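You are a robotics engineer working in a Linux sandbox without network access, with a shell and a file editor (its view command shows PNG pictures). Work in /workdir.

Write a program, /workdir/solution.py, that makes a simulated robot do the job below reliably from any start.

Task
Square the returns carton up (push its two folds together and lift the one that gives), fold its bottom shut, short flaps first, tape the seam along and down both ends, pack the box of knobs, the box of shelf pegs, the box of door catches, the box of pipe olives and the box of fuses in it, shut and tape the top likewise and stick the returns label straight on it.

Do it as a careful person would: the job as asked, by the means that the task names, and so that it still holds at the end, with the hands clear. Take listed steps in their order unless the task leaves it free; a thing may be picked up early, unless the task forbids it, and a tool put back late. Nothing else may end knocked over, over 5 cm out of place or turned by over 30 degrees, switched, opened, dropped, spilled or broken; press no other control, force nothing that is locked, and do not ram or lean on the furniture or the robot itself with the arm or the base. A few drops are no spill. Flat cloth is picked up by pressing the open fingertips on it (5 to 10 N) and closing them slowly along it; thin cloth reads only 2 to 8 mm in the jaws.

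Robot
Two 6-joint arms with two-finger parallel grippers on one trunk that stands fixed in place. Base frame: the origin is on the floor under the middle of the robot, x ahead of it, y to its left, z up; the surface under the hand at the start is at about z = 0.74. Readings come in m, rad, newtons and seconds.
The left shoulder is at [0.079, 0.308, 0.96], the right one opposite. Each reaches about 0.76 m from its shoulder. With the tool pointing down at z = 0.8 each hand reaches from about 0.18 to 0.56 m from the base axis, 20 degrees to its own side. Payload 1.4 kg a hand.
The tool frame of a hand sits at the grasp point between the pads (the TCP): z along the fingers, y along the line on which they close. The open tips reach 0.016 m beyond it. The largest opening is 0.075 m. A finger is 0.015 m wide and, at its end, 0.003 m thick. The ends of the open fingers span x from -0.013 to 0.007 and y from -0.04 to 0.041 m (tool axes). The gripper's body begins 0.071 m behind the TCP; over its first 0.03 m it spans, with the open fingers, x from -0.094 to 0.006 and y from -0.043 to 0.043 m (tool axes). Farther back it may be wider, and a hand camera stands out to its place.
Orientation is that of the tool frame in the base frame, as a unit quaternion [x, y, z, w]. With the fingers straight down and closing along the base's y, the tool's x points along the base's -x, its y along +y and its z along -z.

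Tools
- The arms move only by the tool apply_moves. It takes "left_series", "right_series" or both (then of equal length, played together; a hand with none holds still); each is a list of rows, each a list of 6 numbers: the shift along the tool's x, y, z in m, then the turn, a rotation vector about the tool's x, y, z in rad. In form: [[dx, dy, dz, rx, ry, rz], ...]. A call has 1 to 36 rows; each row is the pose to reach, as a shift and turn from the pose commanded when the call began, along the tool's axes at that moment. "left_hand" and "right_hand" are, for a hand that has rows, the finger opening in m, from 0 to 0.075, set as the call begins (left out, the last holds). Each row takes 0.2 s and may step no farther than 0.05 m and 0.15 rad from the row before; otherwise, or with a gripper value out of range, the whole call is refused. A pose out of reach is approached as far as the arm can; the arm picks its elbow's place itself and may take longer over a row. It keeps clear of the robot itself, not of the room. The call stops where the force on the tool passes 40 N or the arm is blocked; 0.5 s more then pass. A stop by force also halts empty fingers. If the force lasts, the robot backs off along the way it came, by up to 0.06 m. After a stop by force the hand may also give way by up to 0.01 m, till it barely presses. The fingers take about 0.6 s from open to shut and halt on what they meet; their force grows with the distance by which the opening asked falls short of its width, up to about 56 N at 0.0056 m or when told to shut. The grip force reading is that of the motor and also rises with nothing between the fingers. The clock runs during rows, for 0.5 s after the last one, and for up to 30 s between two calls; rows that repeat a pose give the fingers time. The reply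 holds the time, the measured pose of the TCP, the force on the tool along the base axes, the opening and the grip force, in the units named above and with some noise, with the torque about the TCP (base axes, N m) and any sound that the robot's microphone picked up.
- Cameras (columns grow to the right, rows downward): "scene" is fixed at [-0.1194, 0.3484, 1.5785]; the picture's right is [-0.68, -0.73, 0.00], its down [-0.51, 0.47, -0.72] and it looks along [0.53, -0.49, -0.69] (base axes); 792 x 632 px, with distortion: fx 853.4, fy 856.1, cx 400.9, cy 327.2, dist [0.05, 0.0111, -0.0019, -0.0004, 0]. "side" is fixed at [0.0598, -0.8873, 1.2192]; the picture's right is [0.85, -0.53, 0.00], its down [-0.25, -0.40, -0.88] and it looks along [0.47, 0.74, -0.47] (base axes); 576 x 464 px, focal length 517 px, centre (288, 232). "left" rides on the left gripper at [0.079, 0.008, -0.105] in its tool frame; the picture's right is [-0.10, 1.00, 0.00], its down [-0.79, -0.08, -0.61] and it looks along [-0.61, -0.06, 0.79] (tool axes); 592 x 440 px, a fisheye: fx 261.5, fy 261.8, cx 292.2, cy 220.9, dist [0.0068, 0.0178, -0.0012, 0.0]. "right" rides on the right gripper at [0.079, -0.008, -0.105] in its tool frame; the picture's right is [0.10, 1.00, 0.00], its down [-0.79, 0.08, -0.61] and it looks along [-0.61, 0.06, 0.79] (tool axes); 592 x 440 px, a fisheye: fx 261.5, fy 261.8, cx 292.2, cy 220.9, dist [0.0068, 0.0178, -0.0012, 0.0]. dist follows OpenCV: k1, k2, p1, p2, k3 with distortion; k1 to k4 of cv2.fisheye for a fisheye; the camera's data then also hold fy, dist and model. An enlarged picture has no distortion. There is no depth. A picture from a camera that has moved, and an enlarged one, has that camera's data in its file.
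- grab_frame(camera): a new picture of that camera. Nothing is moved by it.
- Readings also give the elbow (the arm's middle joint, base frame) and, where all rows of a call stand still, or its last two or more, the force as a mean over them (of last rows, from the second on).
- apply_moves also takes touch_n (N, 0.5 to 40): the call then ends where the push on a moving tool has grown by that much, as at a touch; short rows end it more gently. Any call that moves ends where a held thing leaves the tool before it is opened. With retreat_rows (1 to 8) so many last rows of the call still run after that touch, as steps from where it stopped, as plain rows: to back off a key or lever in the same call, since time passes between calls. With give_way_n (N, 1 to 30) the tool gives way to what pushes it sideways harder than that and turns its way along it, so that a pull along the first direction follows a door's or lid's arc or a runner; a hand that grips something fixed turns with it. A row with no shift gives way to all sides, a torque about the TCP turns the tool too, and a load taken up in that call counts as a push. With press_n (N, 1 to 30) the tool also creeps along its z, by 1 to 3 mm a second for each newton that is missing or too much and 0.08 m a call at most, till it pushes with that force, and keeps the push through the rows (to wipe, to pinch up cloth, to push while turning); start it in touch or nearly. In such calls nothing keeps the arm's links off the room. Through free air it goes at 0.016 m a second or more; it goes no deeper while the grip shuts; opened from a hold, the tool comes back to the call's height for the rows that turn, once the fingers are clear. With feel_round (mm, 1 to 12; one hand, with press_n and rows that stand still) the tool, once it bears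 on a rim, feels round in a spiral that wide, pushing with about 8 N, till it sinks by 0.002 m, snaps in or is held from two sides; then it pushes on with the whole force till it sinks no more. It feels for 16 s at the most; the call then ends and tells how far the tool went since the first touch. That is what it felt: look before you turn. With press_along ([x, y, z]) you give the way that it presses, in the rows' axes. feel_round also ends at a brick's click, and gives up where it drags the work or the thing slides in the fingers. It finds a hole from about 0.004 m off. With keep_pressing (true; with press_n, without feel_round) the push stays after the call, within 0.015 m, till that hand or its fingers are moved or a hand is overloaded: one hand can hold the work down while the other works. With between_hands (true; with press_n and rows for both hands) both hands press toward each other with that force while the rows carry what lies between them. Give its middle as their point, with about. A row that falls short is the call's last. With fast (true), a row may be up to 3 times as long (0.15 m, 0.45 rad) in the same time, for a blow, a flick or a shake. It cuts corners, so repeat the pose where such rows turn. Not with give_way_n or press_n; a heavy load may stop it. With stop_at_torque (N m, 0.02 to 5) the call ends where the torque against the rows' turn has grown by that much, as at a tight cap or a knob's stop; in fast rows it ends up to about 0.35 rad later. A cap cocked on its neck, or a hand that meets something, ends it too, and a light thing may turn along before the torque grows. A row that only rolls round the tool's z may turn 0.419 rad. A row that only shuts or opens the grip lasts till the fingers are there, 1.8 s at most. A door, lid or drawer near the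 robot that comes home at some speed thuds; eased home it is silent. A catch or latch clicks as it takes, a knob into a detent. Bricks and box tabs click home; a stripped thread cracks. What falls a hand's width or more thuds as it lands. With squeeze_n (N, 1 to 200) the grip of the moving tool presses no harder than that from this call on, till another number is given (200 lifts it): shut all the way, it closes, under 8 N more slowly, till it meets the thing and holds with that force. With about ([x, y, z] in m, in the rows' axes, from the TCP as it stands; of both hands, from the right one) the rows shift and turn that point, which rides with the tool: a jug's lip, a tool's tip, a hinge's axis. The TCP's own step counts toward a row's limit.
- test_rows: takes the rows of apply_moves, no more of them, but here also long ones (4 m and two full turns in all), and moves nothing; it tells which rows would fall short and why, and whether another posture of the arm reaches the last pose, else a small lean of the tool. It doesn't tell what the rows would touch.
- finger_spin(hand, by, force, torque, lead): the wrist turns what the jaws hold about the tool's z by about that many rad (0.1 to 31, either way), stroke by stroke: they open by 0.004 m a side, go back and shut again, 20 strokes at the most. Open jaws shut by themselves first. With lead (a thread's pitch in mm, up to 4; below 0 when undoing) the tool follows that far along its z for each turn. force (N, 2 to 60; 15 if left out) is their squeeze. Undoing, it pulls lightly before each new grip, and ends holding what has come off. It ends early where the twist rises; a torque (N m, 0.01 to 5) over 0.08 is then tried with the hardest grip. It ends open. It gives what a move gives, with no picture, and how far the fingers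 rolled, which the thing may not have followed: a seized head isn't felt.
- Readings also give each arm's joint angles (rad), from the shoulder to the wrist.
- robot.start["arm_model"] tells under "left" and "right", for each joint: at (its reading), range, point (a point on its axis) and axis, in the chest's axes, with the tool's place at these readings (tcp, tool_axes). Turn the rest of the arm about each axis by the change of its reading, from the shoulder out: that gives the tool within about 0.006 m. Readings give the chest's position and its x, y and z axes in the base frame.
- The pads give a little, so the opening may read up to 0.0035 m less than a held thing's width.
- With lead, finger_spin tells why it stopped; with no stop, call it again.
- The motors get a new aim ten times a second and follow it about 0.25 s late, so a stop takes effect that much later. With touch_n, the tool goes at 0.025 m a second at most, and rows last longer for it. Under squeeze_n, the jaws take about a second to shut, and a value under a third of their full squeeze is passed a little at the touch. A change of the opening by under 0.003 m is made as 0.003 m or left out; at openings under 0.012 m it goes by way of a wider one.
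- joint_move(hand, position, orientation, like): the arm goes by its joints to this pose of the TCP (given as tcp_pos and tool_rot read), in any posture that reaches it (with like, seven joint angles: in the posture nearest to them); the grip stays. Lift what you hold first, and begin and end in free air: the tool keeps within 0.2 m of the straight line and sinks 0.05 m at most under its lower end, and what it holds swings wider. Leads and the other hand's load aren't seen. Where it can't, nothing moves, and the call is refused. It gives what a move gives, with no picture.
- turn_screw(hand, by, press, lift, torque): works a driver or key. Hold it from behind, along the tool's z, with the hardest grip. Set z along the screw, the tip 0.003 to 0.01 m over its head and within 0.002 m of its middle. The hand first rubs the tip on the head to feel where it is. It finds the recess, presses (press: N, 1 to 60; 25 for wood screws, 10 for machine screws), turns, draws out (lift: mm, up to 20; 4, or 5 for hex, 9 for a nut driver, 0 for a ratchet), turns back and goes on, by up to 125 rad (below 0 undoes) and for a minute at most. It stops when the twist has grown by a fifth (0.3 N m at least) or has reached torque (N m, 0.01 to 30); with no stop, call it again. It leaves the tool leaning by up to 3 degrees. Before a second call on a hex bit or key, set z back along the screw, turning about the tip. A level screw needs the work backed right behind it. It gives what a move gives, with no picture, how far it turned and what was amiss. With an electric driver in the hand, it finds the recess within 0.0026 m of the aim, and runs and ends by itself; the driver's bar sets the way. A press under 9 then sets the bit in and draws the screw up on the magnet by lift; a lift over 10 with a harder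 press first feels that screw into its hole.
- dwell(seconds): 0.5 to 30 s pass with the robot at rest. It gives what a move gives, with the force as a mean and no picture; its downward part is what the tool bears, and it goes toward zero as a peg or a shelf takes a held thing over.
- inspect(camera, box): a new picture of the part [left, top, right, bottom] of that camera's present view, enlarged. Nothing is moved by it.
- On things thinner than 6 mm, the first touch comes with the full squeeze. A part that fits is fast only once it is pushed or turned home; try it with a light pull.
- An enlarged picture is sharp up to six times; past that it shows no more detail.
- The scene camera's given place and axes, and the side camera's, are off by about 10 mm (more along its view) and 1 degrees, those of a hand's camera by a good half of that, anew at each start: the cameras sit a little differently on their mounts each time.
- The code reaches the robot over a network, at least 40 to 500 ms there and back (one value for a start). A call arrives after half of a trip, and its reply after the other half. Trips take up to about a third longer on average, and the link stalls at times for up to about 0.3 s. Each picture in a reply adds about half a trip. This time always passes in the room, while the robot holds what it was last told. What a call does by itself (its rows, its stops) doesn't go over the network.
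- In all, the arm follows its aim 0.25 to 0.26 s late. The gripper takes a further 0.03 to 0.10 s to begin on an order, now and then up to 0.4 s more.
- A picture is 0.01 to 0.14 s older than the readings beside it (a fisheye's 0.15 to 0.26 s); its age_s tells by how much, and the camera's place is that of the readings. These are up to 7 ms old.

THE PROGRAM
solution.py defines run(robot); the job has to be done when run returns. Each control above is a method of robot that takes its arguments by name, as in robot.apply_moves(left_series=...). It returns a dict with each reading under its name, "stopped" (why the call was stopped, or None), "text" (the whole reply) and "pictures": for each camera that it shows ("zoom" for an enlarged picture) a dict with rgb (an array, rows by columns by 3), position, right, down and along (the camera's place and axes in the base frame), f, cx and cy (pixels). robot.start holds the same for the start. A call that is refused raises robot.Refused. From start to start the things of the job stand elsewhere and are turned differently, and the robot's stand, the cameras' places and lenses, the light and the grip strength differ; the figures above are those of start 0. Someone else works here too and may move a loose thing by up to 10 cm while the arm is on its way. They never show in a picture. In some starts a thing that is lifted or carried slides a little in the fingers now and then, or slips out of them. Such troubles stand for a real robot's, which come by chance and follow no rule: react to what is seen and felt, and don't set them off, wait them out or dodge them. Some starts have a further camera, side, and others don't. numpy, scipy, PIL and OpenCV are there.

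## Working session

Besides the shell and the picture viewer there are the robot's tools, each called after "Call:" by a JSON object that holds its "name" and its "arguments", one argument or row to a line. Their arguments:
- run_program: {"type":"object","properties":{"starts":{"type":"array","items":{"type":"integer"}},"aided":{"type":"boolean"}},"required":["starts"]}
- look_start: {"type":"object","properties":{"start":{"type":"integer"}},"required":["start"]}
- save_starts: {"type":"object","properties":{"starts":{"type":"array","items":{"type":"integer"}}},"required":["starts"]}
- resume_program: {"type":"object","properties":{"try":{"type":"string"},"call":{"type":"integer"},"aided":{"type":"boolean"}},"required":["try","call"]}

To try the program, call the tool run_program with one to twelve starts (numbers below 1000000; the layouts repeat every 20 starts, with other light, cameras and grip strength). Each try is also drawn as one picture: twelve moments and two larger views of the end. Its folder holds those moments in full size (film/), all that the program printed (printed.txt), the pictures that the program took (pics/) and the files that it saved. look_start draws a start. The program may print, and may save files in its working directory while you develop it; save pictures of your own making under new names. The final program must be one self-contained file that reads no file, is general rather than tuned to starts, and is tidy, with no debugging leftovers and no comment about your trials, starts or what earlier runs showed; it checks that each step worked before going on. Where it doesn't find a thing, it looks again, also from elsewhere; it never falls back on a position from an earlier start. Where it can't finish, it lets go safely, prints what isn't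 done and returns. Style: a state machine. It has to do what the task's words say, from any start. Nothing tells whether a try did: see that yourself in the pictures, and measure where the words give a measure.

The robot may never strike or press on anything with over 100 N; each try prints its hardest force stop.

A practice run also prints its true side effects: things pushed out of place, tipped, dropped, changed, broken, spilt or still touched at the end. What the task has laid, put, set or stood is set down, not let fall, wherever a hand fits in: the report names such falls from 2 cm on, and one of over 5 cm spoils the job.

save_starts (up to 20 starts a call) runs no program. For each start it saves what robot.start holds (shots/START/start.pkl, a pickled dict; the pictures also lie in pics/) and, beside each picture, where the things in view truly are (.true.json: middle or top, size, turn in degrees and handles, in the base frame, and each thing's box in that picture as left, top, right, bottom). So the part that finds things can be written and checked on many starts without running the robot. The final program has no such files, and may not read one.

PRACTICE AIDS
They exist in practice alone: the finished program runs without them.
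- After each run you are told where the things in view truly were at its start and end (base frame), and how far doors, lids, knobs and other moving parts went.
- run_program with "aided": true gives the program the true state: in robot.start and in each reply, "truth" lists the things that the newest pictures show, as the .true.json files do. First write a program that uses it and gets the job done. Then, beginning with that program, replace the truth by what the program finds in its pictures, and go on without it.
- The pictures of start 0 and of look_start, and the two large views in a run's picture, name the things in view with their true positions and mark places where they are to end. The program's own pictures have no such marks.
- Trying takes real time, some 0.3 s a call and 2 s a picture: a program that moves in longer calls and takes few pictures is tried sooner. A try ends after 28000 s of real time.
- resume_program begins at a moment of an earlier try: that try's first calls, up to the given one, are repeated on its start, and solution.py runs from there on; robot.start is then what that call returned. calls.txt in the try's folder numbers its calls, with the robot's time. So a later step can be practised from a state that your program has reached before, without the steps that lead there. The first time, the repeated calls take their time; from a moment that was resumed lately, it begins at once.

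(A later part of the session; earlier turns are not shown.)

```bash
cd /workdir && cat src/k_tape.py src/l_label.py
```

```text
# ----------------------------------------------------------------------------
# Taping. The right hand draws the gun over the carton from its +x end to its -x end, the handle leading,
# while the left hand holds the flaps and the carton down.
# ----------------------------------------------------------------------------
END = LENGTH / 2 + BOARD
AT_END, ON_TOP, DOWN_THE_END = END + ROLLER, LID + ROLLER, LID - 0.052
STEADYING, BRACED = vec(0, -2.5, -13), vec(-2, -1.5, -14)


def handle_grip(place, lean, side, cant=0.0):
    """The tool in the gun's frame, leaning toward the roller and canted round the handle.
    Its camera is on the roller's side, or (-1) on the other."""
    R = rot(X, cant) @ axes(vec(np.sin(lean), 0, -np.cos(lean)), x=times(side, X))
    return pose(vec(place, HANDLE[1], 0.008 * np.abs(cant) - 0.002), R)


HANDLE_OPENING = 0.054
WORKING_GRIP = handle_grip(-0.19, rad(22), 1)


def gun_at(carton, x, z, tilt):
    """The gun with its roller at a place in the plane of the seam, its handle raised by some angle (degrees)."""
    ahead = vec(np.cos(rad(tilt)), 0, -np.sin(rad(tilt)))
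    side = vec(np.sin(rad(tilt)), 0, np.cos(rad(tilt)))
    return carton.T @ pose(vec(x, 0, z), columns(ahead, side, np.cross(ahead, side)))


def gun_way(first, last):
    """Places, tilts and pushes of the gun: up the first end, along the top, over the edge, down the other end,
    the cut, and away."""
    x = vec(AT_END, AT_END, 0.075, 0, ROLLER - END, -END, -AT_END - 0.012, -AT_END, -AT_END, -AT_END - 0.03)
    z = vec(DOWN_THE_END, LID, *[ON_TOP] * 3, ON_TOP + 0.008, ON_TOP, *[DOWN_THE_END] * 3)
    tilt = vec(first, first, first - 20, (first + last) / 2 - 10, last + 10, last, last, last, 60, 55)
    return x, z, tilt, vec((-6, -6, 0, 0, 0, 0, 0, 6, 5, 0), 0, (0, 0, -7, -7, -7, 0, 0, 0, 0, 0))


class Taping(Folding):
    def rate_handle(self, poses):
        """How well the right hand can come down on the lying gun in each of some poses."""
        return self.rate("right", chained(over(poses, 0.07), poses), HANDLE_OPENING, ("table", GUN), gripped=self.room["table"])

    def shift_gun(self, places, worth):
        """Carries the gun close over the table, in whatever grip serves, to the best of some places."""
        def way(place, share):
            return between(self.things[GUN].T @ pose(HANDLE), place @ pose(HANDLE), share) @ pose(-HANDLE)

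        place, lean, side, cant = choices((-0.195, -0.235, -0.275), rad([-22, -10, 0, 10, 22, 34, 46]), (1, -1), rad([0, -12, -26, -40]))
        grips, gun, arm = handle_grip(place, lean, side, cant), self.things[GUN], self.arms["right"]
        picks = self.rate_handle(gun.T @ grips)
        picks[gaps_of(arm.balls(arm.linkage.inverse(gun.T @ grips[:, 0])[0], 0.02), [], gripped=gun.bounds()) < -0.008] = -1
        ease = np.minimum(picks, 0.01) + (0.2 * place + 0.05 * cant - 0.015 * np.abs(lean))[:, 0]
        plans = [(-1,)]
        for i in [i for i in np.argsort(-ease) if picks[i] > 0.003]:
            room = np.minimum(self.rate_handle(places[:, None] @ grips[i]),
                              self.rate("right", way(places[:, None], vec(0.25, 0.5, 0.75)) @ grips[i], 0.02, ("table", GUN)))
            score = np.where(room > 0.003, ease[i] + np.minimum(room, 0.012) + worth + 1, -1)
            if score.max(initial=-1) > 0:
                plans.append((score.max(), i, np.argmax(score)))
            if len(plans) > 8:
                break
        _, i, k = plans[best(np.array([plan[0] for plan in plans]), "shift the gun")]
        note("  gun to", origin(places[k]).round(3), deg(yaw_of(axis(places[k], 0))).round(), place[i], deg(lean[i]), side[i], deg(cant[i]))  # DEV
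        self.grasp("right", GUN, grips[i, 0], HANDLE_OPENING)
        poses = raised(way(places[k], np.linspace(0, 1, 9)) @ grips[i, 0], 0.012)
        self.move({"right": poses}, speed=0.08, turn=0.5, hold=1)
        self.leave("right", places[k], HANDLE_OPENING)

    def gun_places(self, reach, turns):
        """Free places for the gun round the one where it was found, and how far they are from that."""
        line = np.linspace(-reach, reach, 15 if reach > 0.03 else 5)
        dx, dy, turn = choices(line, line, turns)
        middle = self.taken_from.get(GUN, self.things[GUN].T) @ pose(GUN_MIDDLE)
        places = (shifted(middle, vec(dx, dy, 0)) @ pose(R=rot(Z, turn)) @ pose(-GUN_MIDDLE))[:, 0]
        zone = [block(site, LENGTH + 0.3, WIDTH + 0.15, 0.3) for site in (self.bottom_site, self.top_site) if reach > 0.03]
        free = self.free_places(self.things[GUN], places, 0.015, [GUN], zone)
        return places[free], (np.hypot(dx, dy) + 0.08 * np.abs(turn))[free, 0]

    def resting_places(self):
        """Places where the gun can be taken and laid down in the working grip."""
        places, far = self.gun_places(0.22, rad(np.arange(0, 101, 10)))
        room = self.rate_handle(places[:, None] @ WORKING_GRIP)
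        return places[room > 0.008], (np.minimum(room, 0.018) - 0.1 * far)[room > 0.008]

    def take_gun(self):
        for _ in range(3):
            if self.rate_handle(self.things[GUN].T @ WORKING_GRIP[None, None])[0] < 0.004:
                self.shift_gun(*self.resting_places())
        self.pick("right", GUN, WORKING_GRIP, HANDLE_OPENING)

    def lay_gun(self):
        places, worth = self.resting_places()
        self.put("right", places[best(worth + 1, "lay the gun down")], HANDLE_OPENING)

    def stow_gun(self):
        """Puts the gun back as it was found."""
        for _ in range(3):
            distance, angle = gap(self.things[GUN].T @ pose(GUN_MIDDLE), self.taken_from[GUN] @ pose(GUN_MIDDLE))
            if distance < 0.026 and angle < rad(14):
                return
            places, far = self.gun_places(0.014, rad([-8, -4, 0, 4, 8]))
            self.shift_gun(places, -0.6 * far)
        raise Trouble("the gun isn't back in its place")

    def plan_taping(self, carton):
        """The gun's tilts at the two ends, and the left hand's holds across the seam and beside it."""
        shut, right, left = carton.folded(range(4), SHUT), self.arms["right"], self.arms["left"]
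        balls = Gun().balls()
        held = np.column_stack([at(inv(WORKING_GRIP), balls[:, :3]), balls[:, 3]])
        first, last = choices((95, 100, 105, 110), (20, 25, 30, 35))
        x, z, tilt, push = gun_way(first[:, 0], last[:, 0])
        poses = gun_at(carton, x, z, tilt) @ WORKING_GRIP
        room = self.rate("right", poses, 0.02, ["carton", GUN], touched=shut.blocks(), held=held)
        k = int(np.argmax(np.minimum(room, 0.012) - 0.0002 * (np.abs(first - 105) + np.abs(last - 30))[:, 0]))
        postures = right.bearing(poses[k], Path(poses[k], along(carton.T, push), origin(inv(WORKING_GRIP))).wrench)
        (middles, radii), (commanded, _) = (right.linkage.balls(Q, 0.02, held) for Q in postures)

        def hold(poses, width, force, stages, cost, **exempt):
            """The robot keeps the arms apart as they are commanded, which is well ahead of where they press."""
            other = middles[stages].reshape(-1, 3), np.tile(radii, len(middles[stages]))
            wrench = np.append(along(carton.T, force), NOWHERE)
            room = np.minimum(self.rate("left", chained(raised(poses, 0.07), poses), width, ["carton", GUN], other=other, **exempt),
                              self.rate("left", poses, width, list(self.room), wrench=wrench))
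            told = left.bearing(poses[:, 0], wrench)[1]
            strain = left.strain(poses[:, 0], told)
            room, fine = np.minimum(room, 0.13 - 0.11 * strain), room > -0.01
            P, sizes = left.balls(told[fine])
            arms = off_balls(P[:, :BODY.start], sizes[:BODY.start], commanded[stages, :FINGERS.stop].reshape(-1, 3),
                             np.tile(radii[:FINGERS.stop], len(middles[stages])))
            room[fine] = np.minimum(room[fine], arms - 0.016)
            i = int(np.argmax(2 * np.minimum(room, 0.016) - 0.014 * strain - cost[:, 0] + self.whim(len(cost))))
            return room[i], inv(carton.T) @ poses[i, 0]

        x, lean, tip, turn, face = choices((-0.01, -0.03, -0.05, -0.07), rad(np.arange(0, 46, 5)), rad([-8, 0, 8]), rad([-15, 0, 15]), (0, math.pi))
        across = hold(carton.T @ tip_at(vec(x, 0, LID), rot(X, tip) @ aimed(turn, lean, face)), OPEN, -18 * Z, slice(3),
                      0.05 * np.abs(x + 0.03) + 0.02 * np.abs(tip) + 0.015 * np.abs(turn), gripped=shut.blocks())
        x, yaw, lean, roll = choices((-0.1, -0.08, -0.06, -0.04, -0.02), rad(np.arange(-130, -19, 10)),
                                     rad(np.arange(30, 73, 7)), rad(np.arange(-180, 180, 30)))
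        beside = hold(tip_at(at(carton.T, vec(x, 0.064, LID)), aimed(yaw, lean, roll)), 0, BRACED, slice(2, None),
                      0.2 * np.abs(x + 0.02), touched=shut.blocks())
        note("  taping", first[k], last[k], room[k].round(3), across[0].round(3), origin(across[1]).round(3), axis(across[1], 2).round(2), beside[0].round(3), origin(beside[1]).round(3), axis(beside[1], 2).round(2))  # DEV
        return min(room[k], across[0], beside[0]), (first[k, 0], last[k, 0]), across[1], beside[1]

    def hold_flaps(self, hold):
        """Presses both long flaps down with the open left hand, then narrows it to the seam."""
        self.travel({"left": raised(self.carton.T @ hold, 0.085)}, {"left": OPEN}, margin=0.015)
        self.confirm_carton(["left"])
        T = self.carton.T @ hold
        self.move({"left": raised(T, 0.07)})
        self.settle("left")
        self.move({"left": Path(raised(T, vec(0.045, 0.02, 0)), times(vec(2, 10, 18), -Z))}, speed=0.06)
        self.move({"left": Path(T, -15 * Z)}, grip={"left": 0.03}, hold=3)
        self.eyes.expect(self.carton.folded(range(4), SHUT), carton_doubt(0.005, 0.04, 0.03))
        if self.off_course("left")[2] > 0.015:
            raise Trouble("the flaps haven't gone down")

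    def gauge_gun(self):
        """Looks at the gun in the hand, for where its roller is."""
        name, grip, width = self.holding["right"]
        tool = self.arms["right"].now
        gun = HeldGun(tool, grip)
        views = self.views(corners(gun.bounds()))
        for view in views:
            view.screen = view.screen[:-len(self.arms["right"].held)]
        fit = self.eyes.refine(gun, views, vec(0.003, 0.001, 0.003, 0.01, 0.05, 0.01), self.screens(), starts=(30, 4, 1))
        self.show("gauge", views, fit)  # DEV
        note("  roller in hand off by", (1000 * at(inv(gun.T), origin(fit.thing.T))).round(1))  # DEV
        if fit.share > 0.4:
            self.holding["right"] = name, inv(fit.thing.T) @ tool, width

    def roller(self):
        """Where the gun's roller is, in the carton's frame."""
        p = origin(inv(self.carton.T) @ self.arms["right"].now @ inv(self.holding["right"][1]))
        note("    roller", (1000 * p).round(), self.heard.count("rip"), "snap" in self.heard)  # DEV
        return p

    def draw(self, x, z, tilt, push=NOWHERE, speed=0.04, lead=NOWHERE, brace=None, hold=0):
        """Takes the roller through some places with some push, and has the left hand change its own to brace."""
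        grip = self.holding["right"][1]
        poses = shifted(gun_at(self.carton, np.atleast_1d(x), z, np.asarray(tilt, float)) @ grip, along(self.carton.T, lead))
        paths = {"right": Path(poses, along(self.carton.T, push), origin(inv(grip)))}
        if brace is not None:
            paths["left"] = Path(self.arms["left"].goal, along(self.carton.T, brace))
        self.move(paths, speed, 0.45, hold=hold)
        self.check_hold("right")

    def roll_end(self, end, start, stop, tilt, brace):
        """Rolls up or down an end of the carton; once more and harder, if too little tape is heard to come off.
        Gives the roller's distance along the carton."""
        self.heard = []
        for force in (6, 7.5):
            self.draw(end * (AT_END + 0.012), start, tilt, speed=0.06)
            self.settle("right")
            self.draw(end * (AT_END - 0.006), start, tilt)
            x = self.roller()[0]
            self.draw(x, start, tilt, -end * force * X, 0.08, brace=brace, hold=1)
            self.draw(x, stop, tilt, -end * force * X, hold=1)
            self.roller()  # DEV
            if self.heard.count("rip") >= 2 or force > 6:
                return x
            self.draw(x + end * vec(0, 0.008), stop, tilt, speed=0.08)

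    def roll_top(self, places, z, tilts, lead=NOWHERE):
        """Rolls along the seam from place to place, steering by where the roller has got to."""
        for x in places:
            self.draw(x, z, np.interp(x, *tilts), -7.5 * Z, 0.05, lead)
            lead = np.clip(lead + (vec(x, 0, 0) - self.roller()) * (0.8, 0.6, 0), -0.02, 0.02)
        return lead

    def tape(self):
        """One strip: up the first end, along the seam, down the other end, and the cut."""
        if "right" not in self.holding:
            self.watch()
            self.centre()
            self.take_gun()
        score, (first, last), across, beside = self.plan_taping(self.carton)
        best(np.array([score + 0.006]), "tape the carton where it stands")
        xs, zs, tilts, _ = gun_way(first, last)
        self.approach("right", gun_at(self.carton, xs[:3] + vec(0.035, 0, 0), zs[:3], tilts[:3]) @ WORKING_GRIP, margin=0.018)
        self.hold_flaps(across)
        self.gauge_gun()
        self.watch()
        x = self.roll_end(1, DOWN_THE_END, LID - 0.012, first, vec(2.5, 0, -15))
        self.draw(x, self.roller()[2], first, speed=0.08, brace=-15 * Z)
        self.draw(vec(x + 0.004, x, END - 0.012), vec(LID, LID + 0.026, LID + 0.022), first - vec(0, 5, 10), speed=0.06)
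        self.settle("right")
        self.draw(END - 0.012, ON_TOP - 0.006, first - 10)
        z = self.roller()[2]
        self.draw(END - 0.012, z, first - 10, vec(-1, 0, -8), speed=0.08, hold=1)
        on_top = xs[4:0:-1], tilts[4:0:-1]
        lead = self.roll_top((0.085, 0.065), z, on_top)
        self.shift_hold(beside)
        self.roll_top((0.025, -0.015, -0.055, -0.085, -0.1, xs[4]), z, on_top, lead)
        self.draw(self.roller()[0], z, tilts[4], speed=0.08)
        self.eyes.loosen(carton_doubt(0.003, 0.02))
        self.watch(["left"])
        self.draw(xs[5:7], z + vec(0.008, 0), last, speed=0.06)
        x = self.roll_end(-1, LID - 0.012, DOWN_THE_END, last, BRACED)
        self.cut()
        self.draw(x - vec(0, 0.03), DOWN_THE_END, 55, speed=0.08, brace=STEADYING)
        self.lift_left()
        self.stand_back(["left"])
        self.draw(x - 0.035, LID + 0.04, 55, speed=0.12)
        self.lay_gun()

    def lift_left(self):
        T = self.arms["left"].now
        self.move({"left": chained(T, raised(T, 0.055))}, speed=0.12)

    def shift_hold(self, beside):
        """Takes the left hand off the seam and presses the carton down beside it."""
        self.lift_left()
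        self.travel({"left": raised(self.carton.T @ beside, 0.035)}, {"left": 0}, margin=0.012)
        self.eyes.loosen(carton_doubt(0.003, 0.02, flaps=dict.fromkeys(LONG, 0.06)))
        self.watch(["left"])
        T = self.carton.T @ beside
        self.move({"left": Path(chained(raised(T, 0.02), T, T), times(vec(0, 0, 1), along(self.carton.T, STEADYING)))}, speed=0.08)

    def cut(self):
        """Tilts the gun against the end till its blade is heard to part the tape."""
        self.heard = []
        for tilt, force in ((45, 4), (56, 5), (66, 6), (75, 6)):
            self.draw(self.roller()[0], DOWN_THE_END, tilt, force * X, speed=0.05)
            if "snap" in self.heard:
                return

    def taped_share(self, line, hand, normal):
        """How much of a line on the carton shows tape: it has another colour than the card beside it, or a glare."""
        P = at(self.carton.T, line[:, None, None] + times([(-0.01, -0.014, -0.037, -0.046), (0.01, 0.014, 0.037, 0.046)], Y) + 0.002 * normal)
        self.face(hand, P[::4, 0, 0], along(self.carton.T, normal), 0.7)
        view = self.eyes.take(hand)
        tones, seen = view.sample(P, self.carton.blocks())
        more = tones[:, :, :2].mean(2) - tones[:, :, 2:].mean(2)
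        more[..., 0] = 0.5 * np.maximum(more[..., 0], 0)
        seen = seen.all(2)
        shown = (norm(more) * seen).sum(1) > 0.07 * seen.sum(1)
        note("  tape", "".join("?" if not s.any() else str(int(np.clip(30 * m[s].mean(), 0, 9))) for m, s in zip(norm(more), seen)))  # DEV
        im = view.rgb.copy(); [cv2.circle(im, tuple(p.round().astype(int).tolist()), 1, (0, 255, 0), -1) for p in view.project(P[::3]).reshape(-1, 2)]; cv2.imwrite(f"see/{self.calls():04d}_tape.jpg", im[:, :, ::-1])  # DEV
        return shown[seen.any(1)].mean() if seen.any() else 0.0

    def check_tape(self):
        self.eyes.loosen(carton_doubt(0.006, 0.05, flaps=dict.fromkeys(LONG, 0.04)))
        self.watch()
        if self.least(LONG) < 70:
            return False
        self.eyes.carton = self.carton.folded(range(4), SHUT)
        down = LID - np.arange(0.006, 0.034, 0.003)
        return (self.taped_share(vec(np.arange(0.006 - END, END - 0.005, 0.004), 0, LID), "right", Z) > 0.92
                and self.taped_share(vec(END, 0, down), "right", X) > 0.75
                and self.taped_share(vec(-END, 0, down), "left", -X) > 0.75)


# ----------------------------------------------------------------------------
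# The label. The left hand carries it by its free end, the right fingertip presses it on.
# ----------------------------------------------------------------------------
CARRIED, LAID = rad(-5), rad(15)


def label_grip(pitch, skew, face, droop=0.0):
    """The tool in the label's frame with the jaws above and below its free end, the whole tipped by droop."""
    R = rot(Y, droop) @ rot(Z, skew) @ axes(vec(np.cos(pitch), 0, -np.sin(pitch)), y=times(face, Z))
    return tip_at(LABEL_BITE, R)


class Labelling(Taping):
    def label_place(self, side):
        return self.carton.T @ pose(vec(0, 0.044 * side, LID + 0.001))

    def plan_label(self):
        """The left hand's grip on the label, the long flap that it goes on, and the right hand's tool axes."""
        pitch, skew, face, side = choices(rad([12, 16, 20, 25]), rad(np.arange(-30, 31, 10)), (1, -1), (1, -1))
        taking = self.things[LABEL].T @ label_grip(pitch, skew, face)
        laying = raised(self.label_place(side) @ label_grip(pitch, skew, face, vec(CARRIED, LAID)), vec(0.08, 0.006))
        room = np.minimum(self.rate("left", chained(backed(taking, 0.045), taking, raised(taking, 0.1)), 0.03, [LABEL],
                                    touched=self.room[LABEL][1:]),
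                          self.rate("left", chained(laying, backed(laying[:, 1:], 0.05)), 0.012, ["carton"], touched=self.carton.blocks()))
        cost = 0.01 * np.abs(pitch - rad(15)) + 0.012 * np.abs(skew)
        k = best(np.where(room > -0.002, np.minimum(room, 0.008) - cost[:, 0] + 0.1 + self.whim(len(cost)), -1), "carry the label")
        yaw, lean, roll = choices(rad(np.arange(-60, 140, 20)), rad(np.arange(10, 51, 10)), rad(np.arange(-180, 180, 30)))
        dabs = tip_at(at(self.label_place(side[k, 0]), vec((0.036, 0.036, -0.04), 0, (0, 0.04, 0))), aimed(yaw, lean, roll))
        room = np.minimum(*(self.rate("right", poses, 0, ["carton"], touched=self.carton.blocks(), other=other) for poses, other in (
            (dabs[:, :2], self.swept("left", laying[k, 1:], 0.012)), (dabs[:, 2:], None))))
        i = best(np.minimum(room, 0.012) - 0.006 * lean[:, 0] + 0.008, "press the label on")
        note("  label", deg(pitch[k]), deg(skew[k]), face[k], side[k], deg(yaw[i]), deg(lean[i]), deg(roll[i]))  # DEV
        return (pitch[k, 0], skew[k, 0], face[k, 0]), side[k, 0], dabs[i, 0, :3, :3]

    def peel_label(self):
        def taking():
            return self.things[LABEL].T @ label_grip(*self.label_plan[0])

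        self.enter(LABEL, self.things[LABEL])
        self.watch()
        self.label_plan = self.plan_label()
        self.approach("left", chained(backed(taking(), 0.05), taking()), 0.03, margin=0.015)
        if not self.confirm(LABEL, "left"):
            raise Moved("the label's feeder has moved")
        label, T = self.things[LABEL], taking()
        self.move({"left": shifted(T, -0.03 * axis(label.T, 0))})
        self.settle("left")
        self.move({"left": T}, speed=0.05)
        self.settle("left")
        self.grip({"left": 0}, squeeze_n=30)
        self.label_is = "held"
        self.room[LABEL] = self.room[LABEL][1:]
        self.move({"left": shifted(T, along(label.T, vec((-0.005, -0.015, -0.03, -0.04), 0, (0.02, 0.045, 0.08, 0.12))))}, speed=0.05)

    def gauge_label(self):
        """Looks at the label in the hand, over the carton. Gives the shift and turn that make up for how it lies there."""
        style, side, _ = self.label_plan
        self.face("right", at(self.label_place(side), vec((-0.03, 0.01, 0.05), 0, 0.06)), Z, 0.92)
        self.arms["left"].let_go()
        self.confirm_carton()
        meant = self.arms["left"].now @ inv(label_grip(*style, CARRIED))
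        label = HeldLabel(meant @ pose(LABEL_BITE, rot(Y, style[0] + CARRIED)) @ pose(-LABEL_BITE))
        sigma = np.append(doubt(0.005, 0.08, 0.003, 0.1), (0.15, 0.15))
        fit = self.eyes.refine(label, [view for view in self.views_seen if view.camera != "left"], sigma, self.screens(), starts=(60, 8, 1))
        self.show("gauge label", self.views_seen, fit)  # DEV
        if fit.share > 0.5:
            slip = level(inv(fit.thing.flattened()) @ level(meant, 0), 0)
            note("  label in hand", origin(slip).round(4), deg(yaw_of(axis(slip, 0))).round(1), deg(fit.thing.bends).round())  # DEV
            return slip
        feeder = self.things[LABEL]
        if self.eyes.refine(feeder, self.views(corners(feeder.blocks()), ()), doubt(0.004, 0.06)).share > 0.6:
            self.label_is = "fed"
            raise Trouble("the label has stayed on its feeder")
        return pose()

    def lay_label(self):
        """Lowers the label till its far end sticks, holds that down and lets the near end go."""
        def laying(height, droop):
            return raised(self.label_place(side) @ slip @ label_grip(*style, droop), height)

        (style, side, R), slip = self.label_plan, pose()
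        self.arms["left"].take(0.0, NOWHERE, np.array([(*at(inv(label_grip(*style)), (x, 0, -0.015)), 0.04) for x in (-0.01, 0.03)]))
        self.approach("left", chained(laying(0.08, CARRIED), laying(0.006, LAID)), margin=0.015)
        slip = self.gauge_label()
        place = self.label_place(side)
        self.move({"left": laying(0.06, CARRIED)})
        self.settle("left", within=0.001)
        self.move({"left": laying(vec(0.04, 0.022, 0.006), vec(CARRIED, rad(3), LAID))}, speed=0.04)
        far = tip_at(at(place, (0.036, 0, 0)), R)
        self.travel({"right": raised(far, 0.04)}, {"right": 0}, margin=0.012)
        self.move({"right": Path(chained(far, far), times(vec(0, 6), -Z))}, speed=0.06)
        self.label_is = "laid"
        self.grip({"left": 0.012})
        away = -axis(place, 0)
        self.move({"left": shifted(laying(0.012, rad(10)), 0.045 * away)}, speed=0.03)
        self.move({"left": shifted(laying(0.08, rad(5)), 0.08 * away), "right": chained(far, raised(far, 0.015))})

    def press_label(self):
        """Presses the right fingertip on the rest of the label, without wiping."""
        _, side, R = self.label_plan
        dabs = tip_at(at(self.label_place(side), vec((0, -0.04), 0, 0)), R)
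        self.approach("right", raised(dabs, 0.015), 0, margin=0.01)
        for T in dabs:
            self.move({"right": Path(chained(raised(T, 0.015), T, T, T, raised(T, 0.015)), times(vec(0, 0, 6, 0, 0), -Z))}, speed=0.07)
        self.move({"right": raised(dabs[-1], 0.06)})
        self.stand_back()
        self.check_label(side)

    def check_label(self, side):
        self.eyes.loosen(carton_doubt(0.004, 0.03))
        self.watch()
        fit = self.eyes.refine(Label().placed(self.label_place(side)), self.views_seen, doubt(0.01, 0.15), starts=(40, 4, 1))
        self.show("label", self.views_seen, fit)  # DEV
        off = inv(self.label_place(side)) @ fit.thing.T
        note("  label off", origin(off).round(3), deg(yaw_of(axis(off, 0))).round(1))  # DEV
        if fit.share < 0.4:
            raise Trouble("the label isn't seen on the carton")
        if abs(yaw_of(axis(off, 0))) > rad(10):
            print("The label lies askew.")
```

Call:
{"name": "run_program", "arguments": {
  "starts": [61,82,63,84],
  "aided": true
}}

```text
start 61: the program ran to its end; ended at 683 s after 473 calls; force stops 0; side effects: none; picture: runs/061_start61/film.png
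truly, at the start (base frame, m): returns carton middle [0.477, -0.344, 0.742], turned -82.0 degrees; box of knobs middle [0.54, -0.133, 0.758], turned 134.0 degrees; returns carton inside top [0.433, -0.35, 0.828], turned -82.0 degrees; box of shelf pegs middle [0.439, 0.0, 0.755], turned -163.0 degrees; box of door catches middle [0.485, 0.133, 0.757], turned -170.0 degrees; box of pipe olives middle [0.576, -0.022, 0.756], turned -120.0 degrees; box of fuses middle [0.682, -0.095, 0.754], turned -15.0 degrees; returns label middle [0.672, 0.044, 0.815], turned -76.0 degrees; returns carton left bottom flap middle [0.383, -0.321, 0.749], turned to 0.0 degrees (shut 90.0, open 0.0); returns carton front bottom flap middle [0.384, -0.357, 0.742], turned to 0.0 degrees (shut 90.0, open 0.0); returns carton left wall middle [0.472, -0.309, 0.749], turned to 2.0 degrees (shut 90.0, open 0.0); returns carton back bottom flap middle [0.407, -0.525, 0.752], turned to 0.0 degrees (shut 90.0, open 0.0); returns carton right bottom flap middle [0.415, -0.559, 0.745], turned to -0.0 degrees (shut 90.0, open 0.0); returns carton back wall middle [0.5, -0.512, 0.752], turned to 178.0 degrees (shut 90.0, open 0.0); returns carton left top flap middle [0.561, -0.297, 0.749], turned to 0.0 degrees (shut 90.0, open 0.0); returns carton front top flap middle [0.57, -0.331, 0.742], turned to 0.0 degrees (shut 90.0, open 0.0)
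truly, at the end (base frame, m): returns carton middle [0.521, -0.106, 0.915], turned -47.0 degrees; box of knobs middle [0.392, 0.163, 0.758], turned -90.0 degrees; returns carton inside top [0.553, -0.075, 0.829], turned -47.0 degrees; box of shelf pegs middle [0.688, -0.343, 0.755], turned -150.0 degrees; box of door catches middle [0.485, 0.133, 0.757], turned -170.0 degrees; box of pipe olives middle [0.608, 0.156, 0.756], turned -150.0 degrees; box of fuses middle [0.694, -0.444, 0.754], turned -34.0 degrees; returns label middle [0.672, 0.044, 0.815], turned -76.0 degrees; returns carton front top flap middle [0.452, -0.17, 0.914], turned to 1.3 degrees (shut 90.0, open 0.0); returns carton left wall middle [0.437, -0.016, 0.829], turned to 90.3 degrees (shut 90.0, open 0.0); returns carton left bottom flap middle [0.501, -0.016, 0.828], turned to 89.9 degrees (shut 90.0, open 0.0); returns carton front bottom flap middle [0.558, -0.071, 0.872], turned to 90.1 degrees (shut 90.0, open 0.0); returns carton right top flap middle [0.537, -0.255, 0.829], turned to 1.5 degrees (shut 90.0, open 0.0); returns carton left top flap middle [0.372, -0.078, 0.829], turned to 0.3 degrees (shut 90.0, open 0.0); returns carton back bottom flap middle [0.557, -0.071, 0.785], turned to 90.2 degrees (shut 90.0, open 0.0); returns carton right wall middle [0.603, -0.195, 0.828], turned to 90.3 degrees (shut 90.0, open 0.0)
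truly, parts that move: returns carton left bottom flap turns from 90 (shut) to 0 (open) degrees: 0 at the start, 0 to 148.2 on the way, 89.9 at the end; returns carton front bottom flap turns from 90 (shut) to 0 (open) degrees: 0 at the start, -3 to 90.3 on the way, 90.1 at the end; returns carton left wall turns from 90 (shut) to 0 (open) degrees: 2 at the start, 2 to 135 on the way, 90.3 at the end; returns carton back bottom flap turns from 90 (shut) to 0 (open) degrees: 0 at the start, -2.4 to 90.3 on the way, 90.2 at the end; returns carton right bottom flap turns from 90 (shut) to 0 (open) degrees: -0 at the start, -0.9 to 156.5 on the way, 89.9 at the end; returns carton back wall turns from 90 (shut) to 0 (open) degrees: 178 at the start, 45 to 178 on the way, 89.7 at the end; returns carton left top flap turns from 90 (shut) to 0 (open) degrees: 0 at the start, 0 to 0.3 on the way, 0.3 at the end; returns carton front top flap turns from 90 (shut) to 0 (open) degrees: 0 at the start, 0 to 1.4 on the way, 1.3 at the end
While trying to tape the bottom: the tape has gaps.
While trying to turn the carton over: the carton isn't upright.
While trying to turn the carton over: stopped in row 16 (left hand): the arm was blocked (hand on something outside).
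While trying to turn the carton over: the carton isn't upright.
Not done: turn the carton over; pack the boxes; fold the top's short flaps; fold the top's long flaps; tape the top; put the tape gun back; peel the label off; lay it on the carton; press it on.

start 82: the program ran to its end; ended at 1015 s after 763 calls; force stops 0; side effects: none; picture: runs/061_start82/film.png
truly, at the start (base frame, m): returns carton middle [0.492, -0.187, 0.742], turned -71.0 degrees; box of knobs middle [0.366, -0.014, 0.758], turned 0.0 degrees; returns carton inside top [0.45, -0.201, 0.828], turned -71.0 degrees; box of shelf pegs middle [0.457, 0.068, 0.755], turned -19.0 degrees; box of door catches middle [0.416, 0.155, 0.757], turned 171.0 degrees; box of pipe olives middle [0.362, 0.07, 0.756], turned -69.0 degrees; box of fuses middle [0.649, -0.008, 0.754], turned 135.0 degrees; returns label middle [0.606, 0.123, 0.815], turned -64.0 degrees; returns carton front bottom flap middle [0.403, -0.217, 0.742], turned to 0.0 degrees (shut 90.0, open 0.0); returns carton left bottom flap middle [0.396, -0.182, 0.749], turned to 0.0 degrees (shut 90.0, open 0.0); returns carton back bottom flap middle [0.457, -0.378, 0.752], turned to 0.0 degrees (shut 90.0, open 0.0); returns carton right bottom flap middle [0.472, -0.41, 0.745], turned to -0.0 degrees (shut 90.0, open 0.0); returns carton left wall middle [0.481, -0.153, 0.749], turned to 2.0 degrees (shut 90.0, open 0.0); returns carton back wall middle [0.546, -0.348, 0.752], turned to 178.0 degrees (shut 90.0, open 0.0); returns carton front top flap middle [0.581, -0.157, 0.742], turned to 0.0 degrees (shut 90.0, open 0.0); returns carton left top flap middle [0.566, -0.125, 0.749], turned to 0.0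 degrees (shut 90.0, open 0.0)
truly, at the end (base frame, m): returns carton middle [0.519, -0.095, 0.792], turned -52.0 degrees; box of knobs middle [0.492, -0.118, 0.765], turned -50.0 degrees; returns carton inside top [0.45, -0.148, 0.748], turned -52.0 degrees; box of shelf pegs middle [0.454, -0.148, 0.758], turned 129.0 degrees; box of door catches middle [0.412, -0.184, 0.764], turned 128.0 degrees; box of pipe olives middle [0.485, -0.124, 0.799], turned -48.0 degrees; box of fuses middle [0.413, -0.177, 0.795], turned -49.0 degrees; returns label middle [0.488, -0.118, 0.845], turned -145.0 degrees; returns carton back top flap middle [0.417, -0.176, 0.843], turned to 90.2 degrees (shut 90.0, open 0.0); returns carton right top flap middle [0.499, -0.211, 0.839], turned to 90.0 degrees (shut 90.0, open 0.0); returns carton front top flap middle [0.485, -0.121, 0.843], turned to 90.3 degrees (shut 90.0, open 0.0); returns carton back wall middle [0.383, -0.203, 0.792], turned to 90.7 degrees (shut 90.0, open 0.0); returns carton left top flap middle [0.403, -0.087, 0.839], turned to 90.0 degrees (shut 90.0, open 0.0); returns carton right wall middle [0.526, -0.245, 0.792], turned to 89.3 degrees (shut 90.0, open 0.0); returns carton right bottom flap middle [0.499, -0.211, 0.745], turned to 89.7 degrees (shut 90.0, open 0.0); returns carton back bottom flap middle [0.417, -0.176, 0.742], turned to 90.0 degrees (shut 90.0, open 0.0)
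truly, parts that move: returns carton front bottom flap turns from 90 (shut) to 0 (open) degrees: 0 at the start, -1.9 to 90.3 on the way, 90 at the end; returns carton left bottom flap turns from 90 (shut) to 0 (open) degrees: 0 at the start, 0 to 145.6 on the way, 89.7 at the end; returns carton back bottom flap turns from 90 (shut) to 0 (open) degrees: 0 at the start, -1.4 to 90.4 on the way, 90 at the end; returns carton right bottom flap turns from 90 (shut) to 0 (open) degrees: -0 at the start, -0.9 to 161.8 on the way, 89.7 at the end; returns carton left wall turns from 90 (shut) to 0 (open) degrees: 2 at the start, 2 to 135 on the way, 89.3 at the end; returns carton back wall turns from 90 (shut) to 0 (open) degrees: 178 at the start, 45 to 178 on the way, 90.7 at the end; returns carton front top flap turns from 90 (shut) to 0 (open) degrees: 0 at the start, -0.3 to 90.3 on the way, 90.3 at the end; returns carton left top flap turns from 90 (shut) to 0 (open) degrees: 0 at the start, 0 to 148.3 on the way, 90 at the end
While trying to pack the boxes: the right hand doesn't get down round the door catches.
The carton is packed, taped and labelled.

start 63: the program ran to its end; ended at 587 s after 421 calls; force stops 0; side effects: none; picture: runs/061_start63/film.png
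truly, at the start (base frame, m): returns carton middle [0.408, -0.199, 0.742], turned -70.0 degrees; box of knobs middle [0.345, 0.019, 0.758], turned 7.0 degrees; returns carton inside top [0.367, -0.214, 0.828], turned -70.0 degrees; box of shelf pegs middle [0.455, 0.074, 0.755], turned 13.0 degrees; box of door catches middle [0.402, 0.175, 0.757], turned -140.0 degrees; box of pipe olives middle [0.479, 0.0, 0.756], turned 5.0 degrees; box of fuses middle [0.591, -0.034, 0.754], turned -157.0 degrees; returns label middle [0.589, 0.101, 0.815], turned -53.0 degrees; returns carton left bottom flap middle [0.312, -0.197, 0.749], turned to 0.0 degrees (shut 90.0, open 0.0); returns carton front bottom flap middle [0.32, -0.231, 0.742], turned to 0.0 degrees (shut 90.0, open 0.0); returns carton left wall middle [0.396, -0.166, 0.749], turned to 2.0 degrees (shut 90.0, open 0.0); returns carton left top flap middle [0.481, -0.135, 0.749], turned to 0.0 degrees (shut 90.0, open 0.0); returns carton front top flap middle [0.497, -0.166, 0.742], turned to 0.0 degrees (shut 90.0, open 0.0); returns carton back bottom flap middle [0.379, -0.391, 0.752], turned to 0.0 degrees (shut 90.0, open 0.0); returns carton back wall middle [0.467, -0.358, 0.752], turned to 178.0 degrees (shut 90.0, open 0.0); returns carton right bottom flap middle [0.395, -0.422, 0.745], turned to -0.0 degrees (shut 90.0, open 0.0)
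truly, at the end (base frame, m): returns carton middle [0.231, -0.116, 0.871], turned -89.0 degrees; box of knobs middle [0.33, 0.06, 0.758], turned 59.0 degrees; returns carton inside top [0.316, -0.115, 0.918], turned -89.0 degrees; box of shelf pegs middle [0.455, 0.074, 0.755], turned 13.0 degrees; box of door catches middle [0.402, 0.175, 0.757], turned -140.0 degrees; box of pipe olives middle [0.331, 0.22, 0.756], turned 59.0 degrees; box of fuses middle [0.617, -0.058, 0.754], turned 151.0 degrees; returns label middle [0.589, 0.101, 0.815], turned -53.0 degrees; returns carton right bottom flap middle [0.319, -0.197, 0.919], turned to 92.0 degrees (shut 90.0, open 0.0); returns carton front bottom flap middle [0.273, -0.115, 0.923], turned to 90.2 degrees (shut 90.0, open 0.0); returns carton right wall middle [0.319, -0.24, 0.874], turned to 87.8 degrees (shut 90.0, open 0.0); returns carton back bottom flap middle [0.36, -0.121, 0.926], turned to 90.2 degrees (shut 90.0, open 0.0); returns carton left wall middle [0.317, 0.004, 0.874], turned to 87.8 degrees (shut 90.0, open 0.0); returns carton left bottom flap middle [0.314, -0.039, 0.921], turned to 89.9 degrees (shut 90.0, open 0.0); returns carton back wall middle [0.405, -0.12, 0.876], turned to 92.2 degrees (shut 90.0, open 0.0); returns carton right top flap middle [0.322, -0.24, 0.784], turned to -0.1 degrees (shut 90.0, open 0.0)
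truly, parts that move: returns carton left bottom flap turns from 90 (shut) to 0 (open) degrees: 0 at the start, 0 to 141.7 on the way, 89.9 at the end; returns carton front bottom flap turns from 90 (shut) to 0 (open) degrees: 0 at the start, -5.6 to 90.3 on the way, 90.2 at the end; returns carton left wall turns from 90 (shut) to 0 (open) degrees: 2 at the start, 2 to 135 on the way, 87.8 at the end; returns carton left top flap turns from 90 (shut) to 0 (open) degrees: 0 at the start, 0 to 0.5 on the way, 0.5 at the end; returns carton front top flap turns from 90 (shut) to 0 (open) degrees: 0 at the start, 0 to 1.2 on the way, 1 at the end; returns carton back bottom flap turns from 90 (shut) to 0 (open) degrees: 0 at the start, -5.6 to 90.3 on the way, 90.2 at the end; returns carton back wall turns from 90 (shut) to 0 (open) degrees: 178 at the start, 45 to 178 on the way, 92.2 at the end; returns carton right bottom flap turns from 90 (shut) to 0 (open) degrees: -0 at the start, -0.2 to 155.2 on the way, 92 at the end
While trying to tape the bottom: the tape has gaps.
While trying to tape the bottom: the arms can't tape the carton where it stands.
While trying to tape the bottom: the arms can't tape the carton where it stands.
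Not done: tape the bottom; turn the carton over; pack the boxes; fold the top's short flaps; fold the top's long flaps; tape the top; put the tape gun back; peel the label off; lay it on the carton; press it on.

start 84: the program ran to its end; ended at 694 s after 446 calls; force stops 0; side effects: none; picture: runs/061_start84/film.png
truly, at the start (base frame, m): returns carton middle [0.368, -0.28, 0.742], turned -73.0 degrees; box of knobs middle [0.381, -0.052, 0.758], turned -13.0 degrees; returns carton inside top [0.326, -0.292, 0.828], turned -73.0 degrees; box of shelf pegs middle [0.601, 0.164, 0.755], turned -20.0 degrees; box of door catches middle [0.299, 0.156, 0.757], turned 100.0 degrees; box of pipe olives middle [0.398, 0.032, 0.756], turned 162.0 degrees; box of fuses middle [0.561, -0.117, 0.754], turned -141.0 degrees; returns label middle [0.53, 0.055, 0.815], turned -90.0 degrees; returns carton left bottom flap middle [0.272, -0.272, 0.749], turned to 0.0 degrees (shut 90.0, open 0.0); returns carton front bottom flap middle [0.278, -0.306, 0.742], turned to 0.0 degrees (shut 90.0, open 0.0); returns carton left wall middle [0.358, -0.246, 0.749], turned to 2.0 degrees (shut 90.0, open 0.0); returns carton left top flap middle [0.444, -0.22, 0.749], turned to 0.0 degrees (shut 90.0, open 0.0); returns carton front top flap middle [0.458, -0.253, 0.742], turned to 0.0 degrees (shut 90.0, open 0.0); returns carton back bottom flap middle [0.327, -0.469, 0.752], turned to 0.0 degrees (shut 90.0, open 0.0); returns carton back wall middle [0.417, -0.442, 0.752], turned to 178.0 degrees (shut 90.0, open 0.0); returns carton right bottom flap middle [0.341, -0.502, 0.745], turned to -0.0 degrees (shut 90.0, open 0.0)
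truly, at the end (base frame, m): returns carton middle [0.204, -0.052, 0.876], turned -110.0 degrees; box of knobs middle [0.276, 0.098, 0.758], turned -113.0 degrees; returns carton inside top [0.285, -0.081, 0.921], turned -110.0 degrees; box of shelf pegs middle [0.506, 0.203, 0.755], turned 30.0 degrees; box of door catches middle [0.311, 0.179, 0.757], turned 112.0 degrees; box of pipe olives middle [0.358, 0.064, 0.756], turned -150.0 degrees; box of fuses middle [0.417, 0.143, 0.754], turned 180.0 degrees; returns label middle [0.53, 0.055, 0.815], turned -90.0 degrees; returns carton right bottom flap middle [0.259, -0.159, 0.916], turned to 99.1 degrees (shut 90.0, open 0.0); returns carton right wall middle [0.244, -0.199, 0.876], turned to 87.7 degrees (shut 90.0, open 0.0); returns carton back bottom flap middle [0.324, -0.101, 0.927], turned to 90.2 degrees (shut 90.0, open 0.0); returns carton front bottom flap middle [0.244, -0.066, 0.927], turned to 90.2 degrees (shut 90.0, open 0.0); returns carton back wall middle [0.365, -0.116, 0.876], turned to 92.3 degrees (shut 90.0, open 0.0); returns carton left bottom flap middle [0.309, -0.009, 0.923], turned to 90.0 degrees (shut 90.0, open 0.0); returns carton right top flap middle [0.243, -0.198, 0.787], turned to 0.1 degrees (shut 90.0, open 0.0); returns carton left wall middle [0.325, 0.031, 0.876], turned to 87.7 degrees (shut 90.0, open 0.0)
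truly, parts that move: returns carton left bottom flap turns from 90 (shut) to 0 (open) degrees: 0 at the start, -0.4 to 141 on the way, 90 at the end; returns carton front bottom flap turns from 90 (shut) to 0 (open) degrees: 0 at the start, -5.4 to 90.3 on the way, 90.2 at the end; returns carton left wall turns from 90 (shut) to 0 (open) degrees: 2 at the start, 2 to 134.5 on the way, 87.7 at the end; returns carton left top flap turns from 90 (shut) to 0 (open) degrees: 0 at the start, 0 to 1.3 on the way, 1.3 at the end; returns carton front top flap turns from 90 (shut) to 0 (open) degrees: 0 at the start, 0 to 1.3 on the way, 0.5 at the end; returns carton back bottom flap turns from 90 (shut) to 0 (open) degrees: 0 at the start, -7.8 to 90.3 on the way, 90.2 at the end; returns carton back wall turns from 90 (shut) to 0 (open) degrees: 178 at the start, 45.5 to 178 on the way, 92.3 at the end; returns carton right bottom flap turns from 90 (shut) to 0 (open) degrees: -0 at the start, -1.3 to 166.7 on the way, 99.1 at the end
While trying to tape the bottom: left hand out of reach, approached as far as the arm can.
While trying to tape the bottom: the carton isn't seen.
While backing off: the carton isn't seen.
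While trying to tape the bottom: the carton isn't seen.
While backing off: the carton isn't seen.
Not done: tape the bottom; turn the carton over; pack the boxes; fold the top's short flaps; fold the top's long flaps; tape the top; put the tape gun back; peel the label off; lay it on the carton; press it on.
```

```bash
cd /workdir && for s in 61 82 63 84; do echo "## $s"; grep -E "^===|!!!|  tape |label off|label in hand|roller in hand|span|  [a-z ]* short by" runs/061_start$s/trace.txt | cut -c1-150; done
```

```text
## 61
=== SURVEY call 0 t=0.0 real 0
=== CLEAR call 31 t=38.2 real 93
=== SQUARE call 100 t=138.6 real 304
  span 0.4142 0.3957
=== STAND call 120 t=180.4 real 414
=== BOTTOM_SHORT call 137 t=207.8 real 480
=== BOTTOM_LONG call 180 t=258.7 real 603
=== BOTTOM_TAPE call 221 t=314.7 real 745
  roller in hand off by [0.2 0.8 7.8]
  tape 122233333355544666542112212136773269716544444442677675543206
!!! TROUBLE BOTTOM_TAPE the tape has gaps
=== BOTTOM_TAPE call 322 t=450.4 real 1136
  roller in hand off by [1.4 2.  1.8]
  tape 999999999999999999999999999999999999999999999999999999999999
  tape 9999999999
  tape 9999999999
=== TURN call 402 t=565.6 real 1473
!!! TROUBLE TURN the carton isn't upright
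=== TURN call 428 t=611.2 real 1609
!!! TROUBLE TURN stopped in row 16 (left hand): the arm was blocked (hand on something outside)
=== TURN call 448 t=639.9 real 1703
!!! TROUBLE TURN the carton isn't upright
## 82
=== SURVEY call 0 t=0.0 real 0
=== CLEAR call 32 t=40.8 real 103
=== SQUARE call 71 t=100.6 real 227
  span 0.428 0.3978
=== STAND call 94 t=142.0 real 333
=== BOTTOM_SHORT call 112 t=170.9 real 414
=== BOTTOM_LONG call 183 t=250.3 real 618
=== BOTTOM_TAPE call 230 t=309.7 real 776
  roller in hand off by [ 1.1  2.3 -5.1]
  tape 875666667899999999999999999999999999999999999999999999999999
  tape 9999999999
  tape 9999999999
=== TURN call 342 t=450.1 real 1193
=== PACK call 361 t=480.1 real 1282
  knobs short by -0.0011
=== PACK call 382 t=507.7 real 1356
  shelf pegs short by 0.0054
=== PACK call 407 t=549.8 real 1468
!!! TROUBLE PACK the right hand doesn't get down round the door catches
=== PACK call 424 t=575.5 real 1531
  door catches short by 0.0046
=== PACK call 479 t=646.9 real 1756
  pipe olives short by -0.0018
=== PACK call 499 t=676.3 real 1833
  fuses short by -0.0005
=== PACK call 517 t=702.4 real 1903
=== TOP_SHORT call 517 t=702.4 real 1903
=== TOP_LONG call 562 t=755.3 real 2067
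=== TOP_TAPE call 610 t=817.9 real 2264
  roller in hand off by [1.7 1.9 5.5]
  tape 98899999999999999999999999999999999999999999996999999??999??
  tape 9999999999
  tape 9999999999
=== STOW call 705 t=941.1 real 2783
=== PEEL call 725 t=964.1 real 2825
=== LAY call 738 t=981.3 real 2862
  label in hand [-0.0027  0.0016  0.    ] 1.6 [14.  4.]
=== PRESS call 753 t=1003.4 real 2934
  label off [0.    0.003 0.   ] -2.9
=== DONE call 763 t=1014.5 real 2959
## 63
=== SURVEY call 0 t=0.0 real 0
=== CLEAR call 43 t=50.2 real 127
=== SQUARE call 95 t=124.4 real 280
  span 0.4136 0.3977
=== STAND call 114 t=166.3 real 390
=== BOTTOM_SHORT call 131 t=195.7 real 477
=== BOTTOM_LONG call 179 t=268.4 real 667
=== BOTTOM_TAPE call 222 t=338.4 real 835
  roller in hand off by [2.8 0.4 5. ]
  tape 998667888889999999999999999999999999999999999999999999999999
  tape 9999999999
  tape 9999994000
!!! TROUBLE BOTTOM_TAPE the tape has gaps
=== BOTTOM_TAPE call 340 t=506.8 real 1345
!!! TROUBLE BOTTOM_TAPE the arms can't tape the carton where it stands
=== BOTTOM_TAPE call 380 t=545.7 real 1450
!!! TROUBLE BOTTOM_TAPE the arms can't tape the carton where it stands
## 84
=== SURVEY call 0 t=0.0 real 0
=== CLEAR call 31 t=43.9 real 109
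=== SQUARE call 104 t=162.1 real 380
  span 0.4143 0.4001
=== STAND call 125 t=206.8 real 502
=== BOTTOM_SHORT call 144 t=242.6 real 587
=== BOTTOM_LONG call 195 t=309.1 real 749
=== BOTTOM_TAPE call 242 t=379.6 real 923
  roller in hand off by [2.2 0.9 5.4]
!!! TROUBLE BOTTOM_TAPE left hand out of reach, approached as far as the arm can
=== BOTTOM_TAPE call 326 t=501.6 real 1292
  roller in hand off by [0.8 1.2 3.6]
!!! TROUBLE BOTTOM_TAPE the carton isn't seen
!!! in recovery look_again the carton isn't seen
=== BOTTOM_TAPE call 431 t=674.5 real 1895
!!! TROUBLE BOTTOM_TAPE the carton isn't seen
!!! in recovery look_again the carton isn't seen
```

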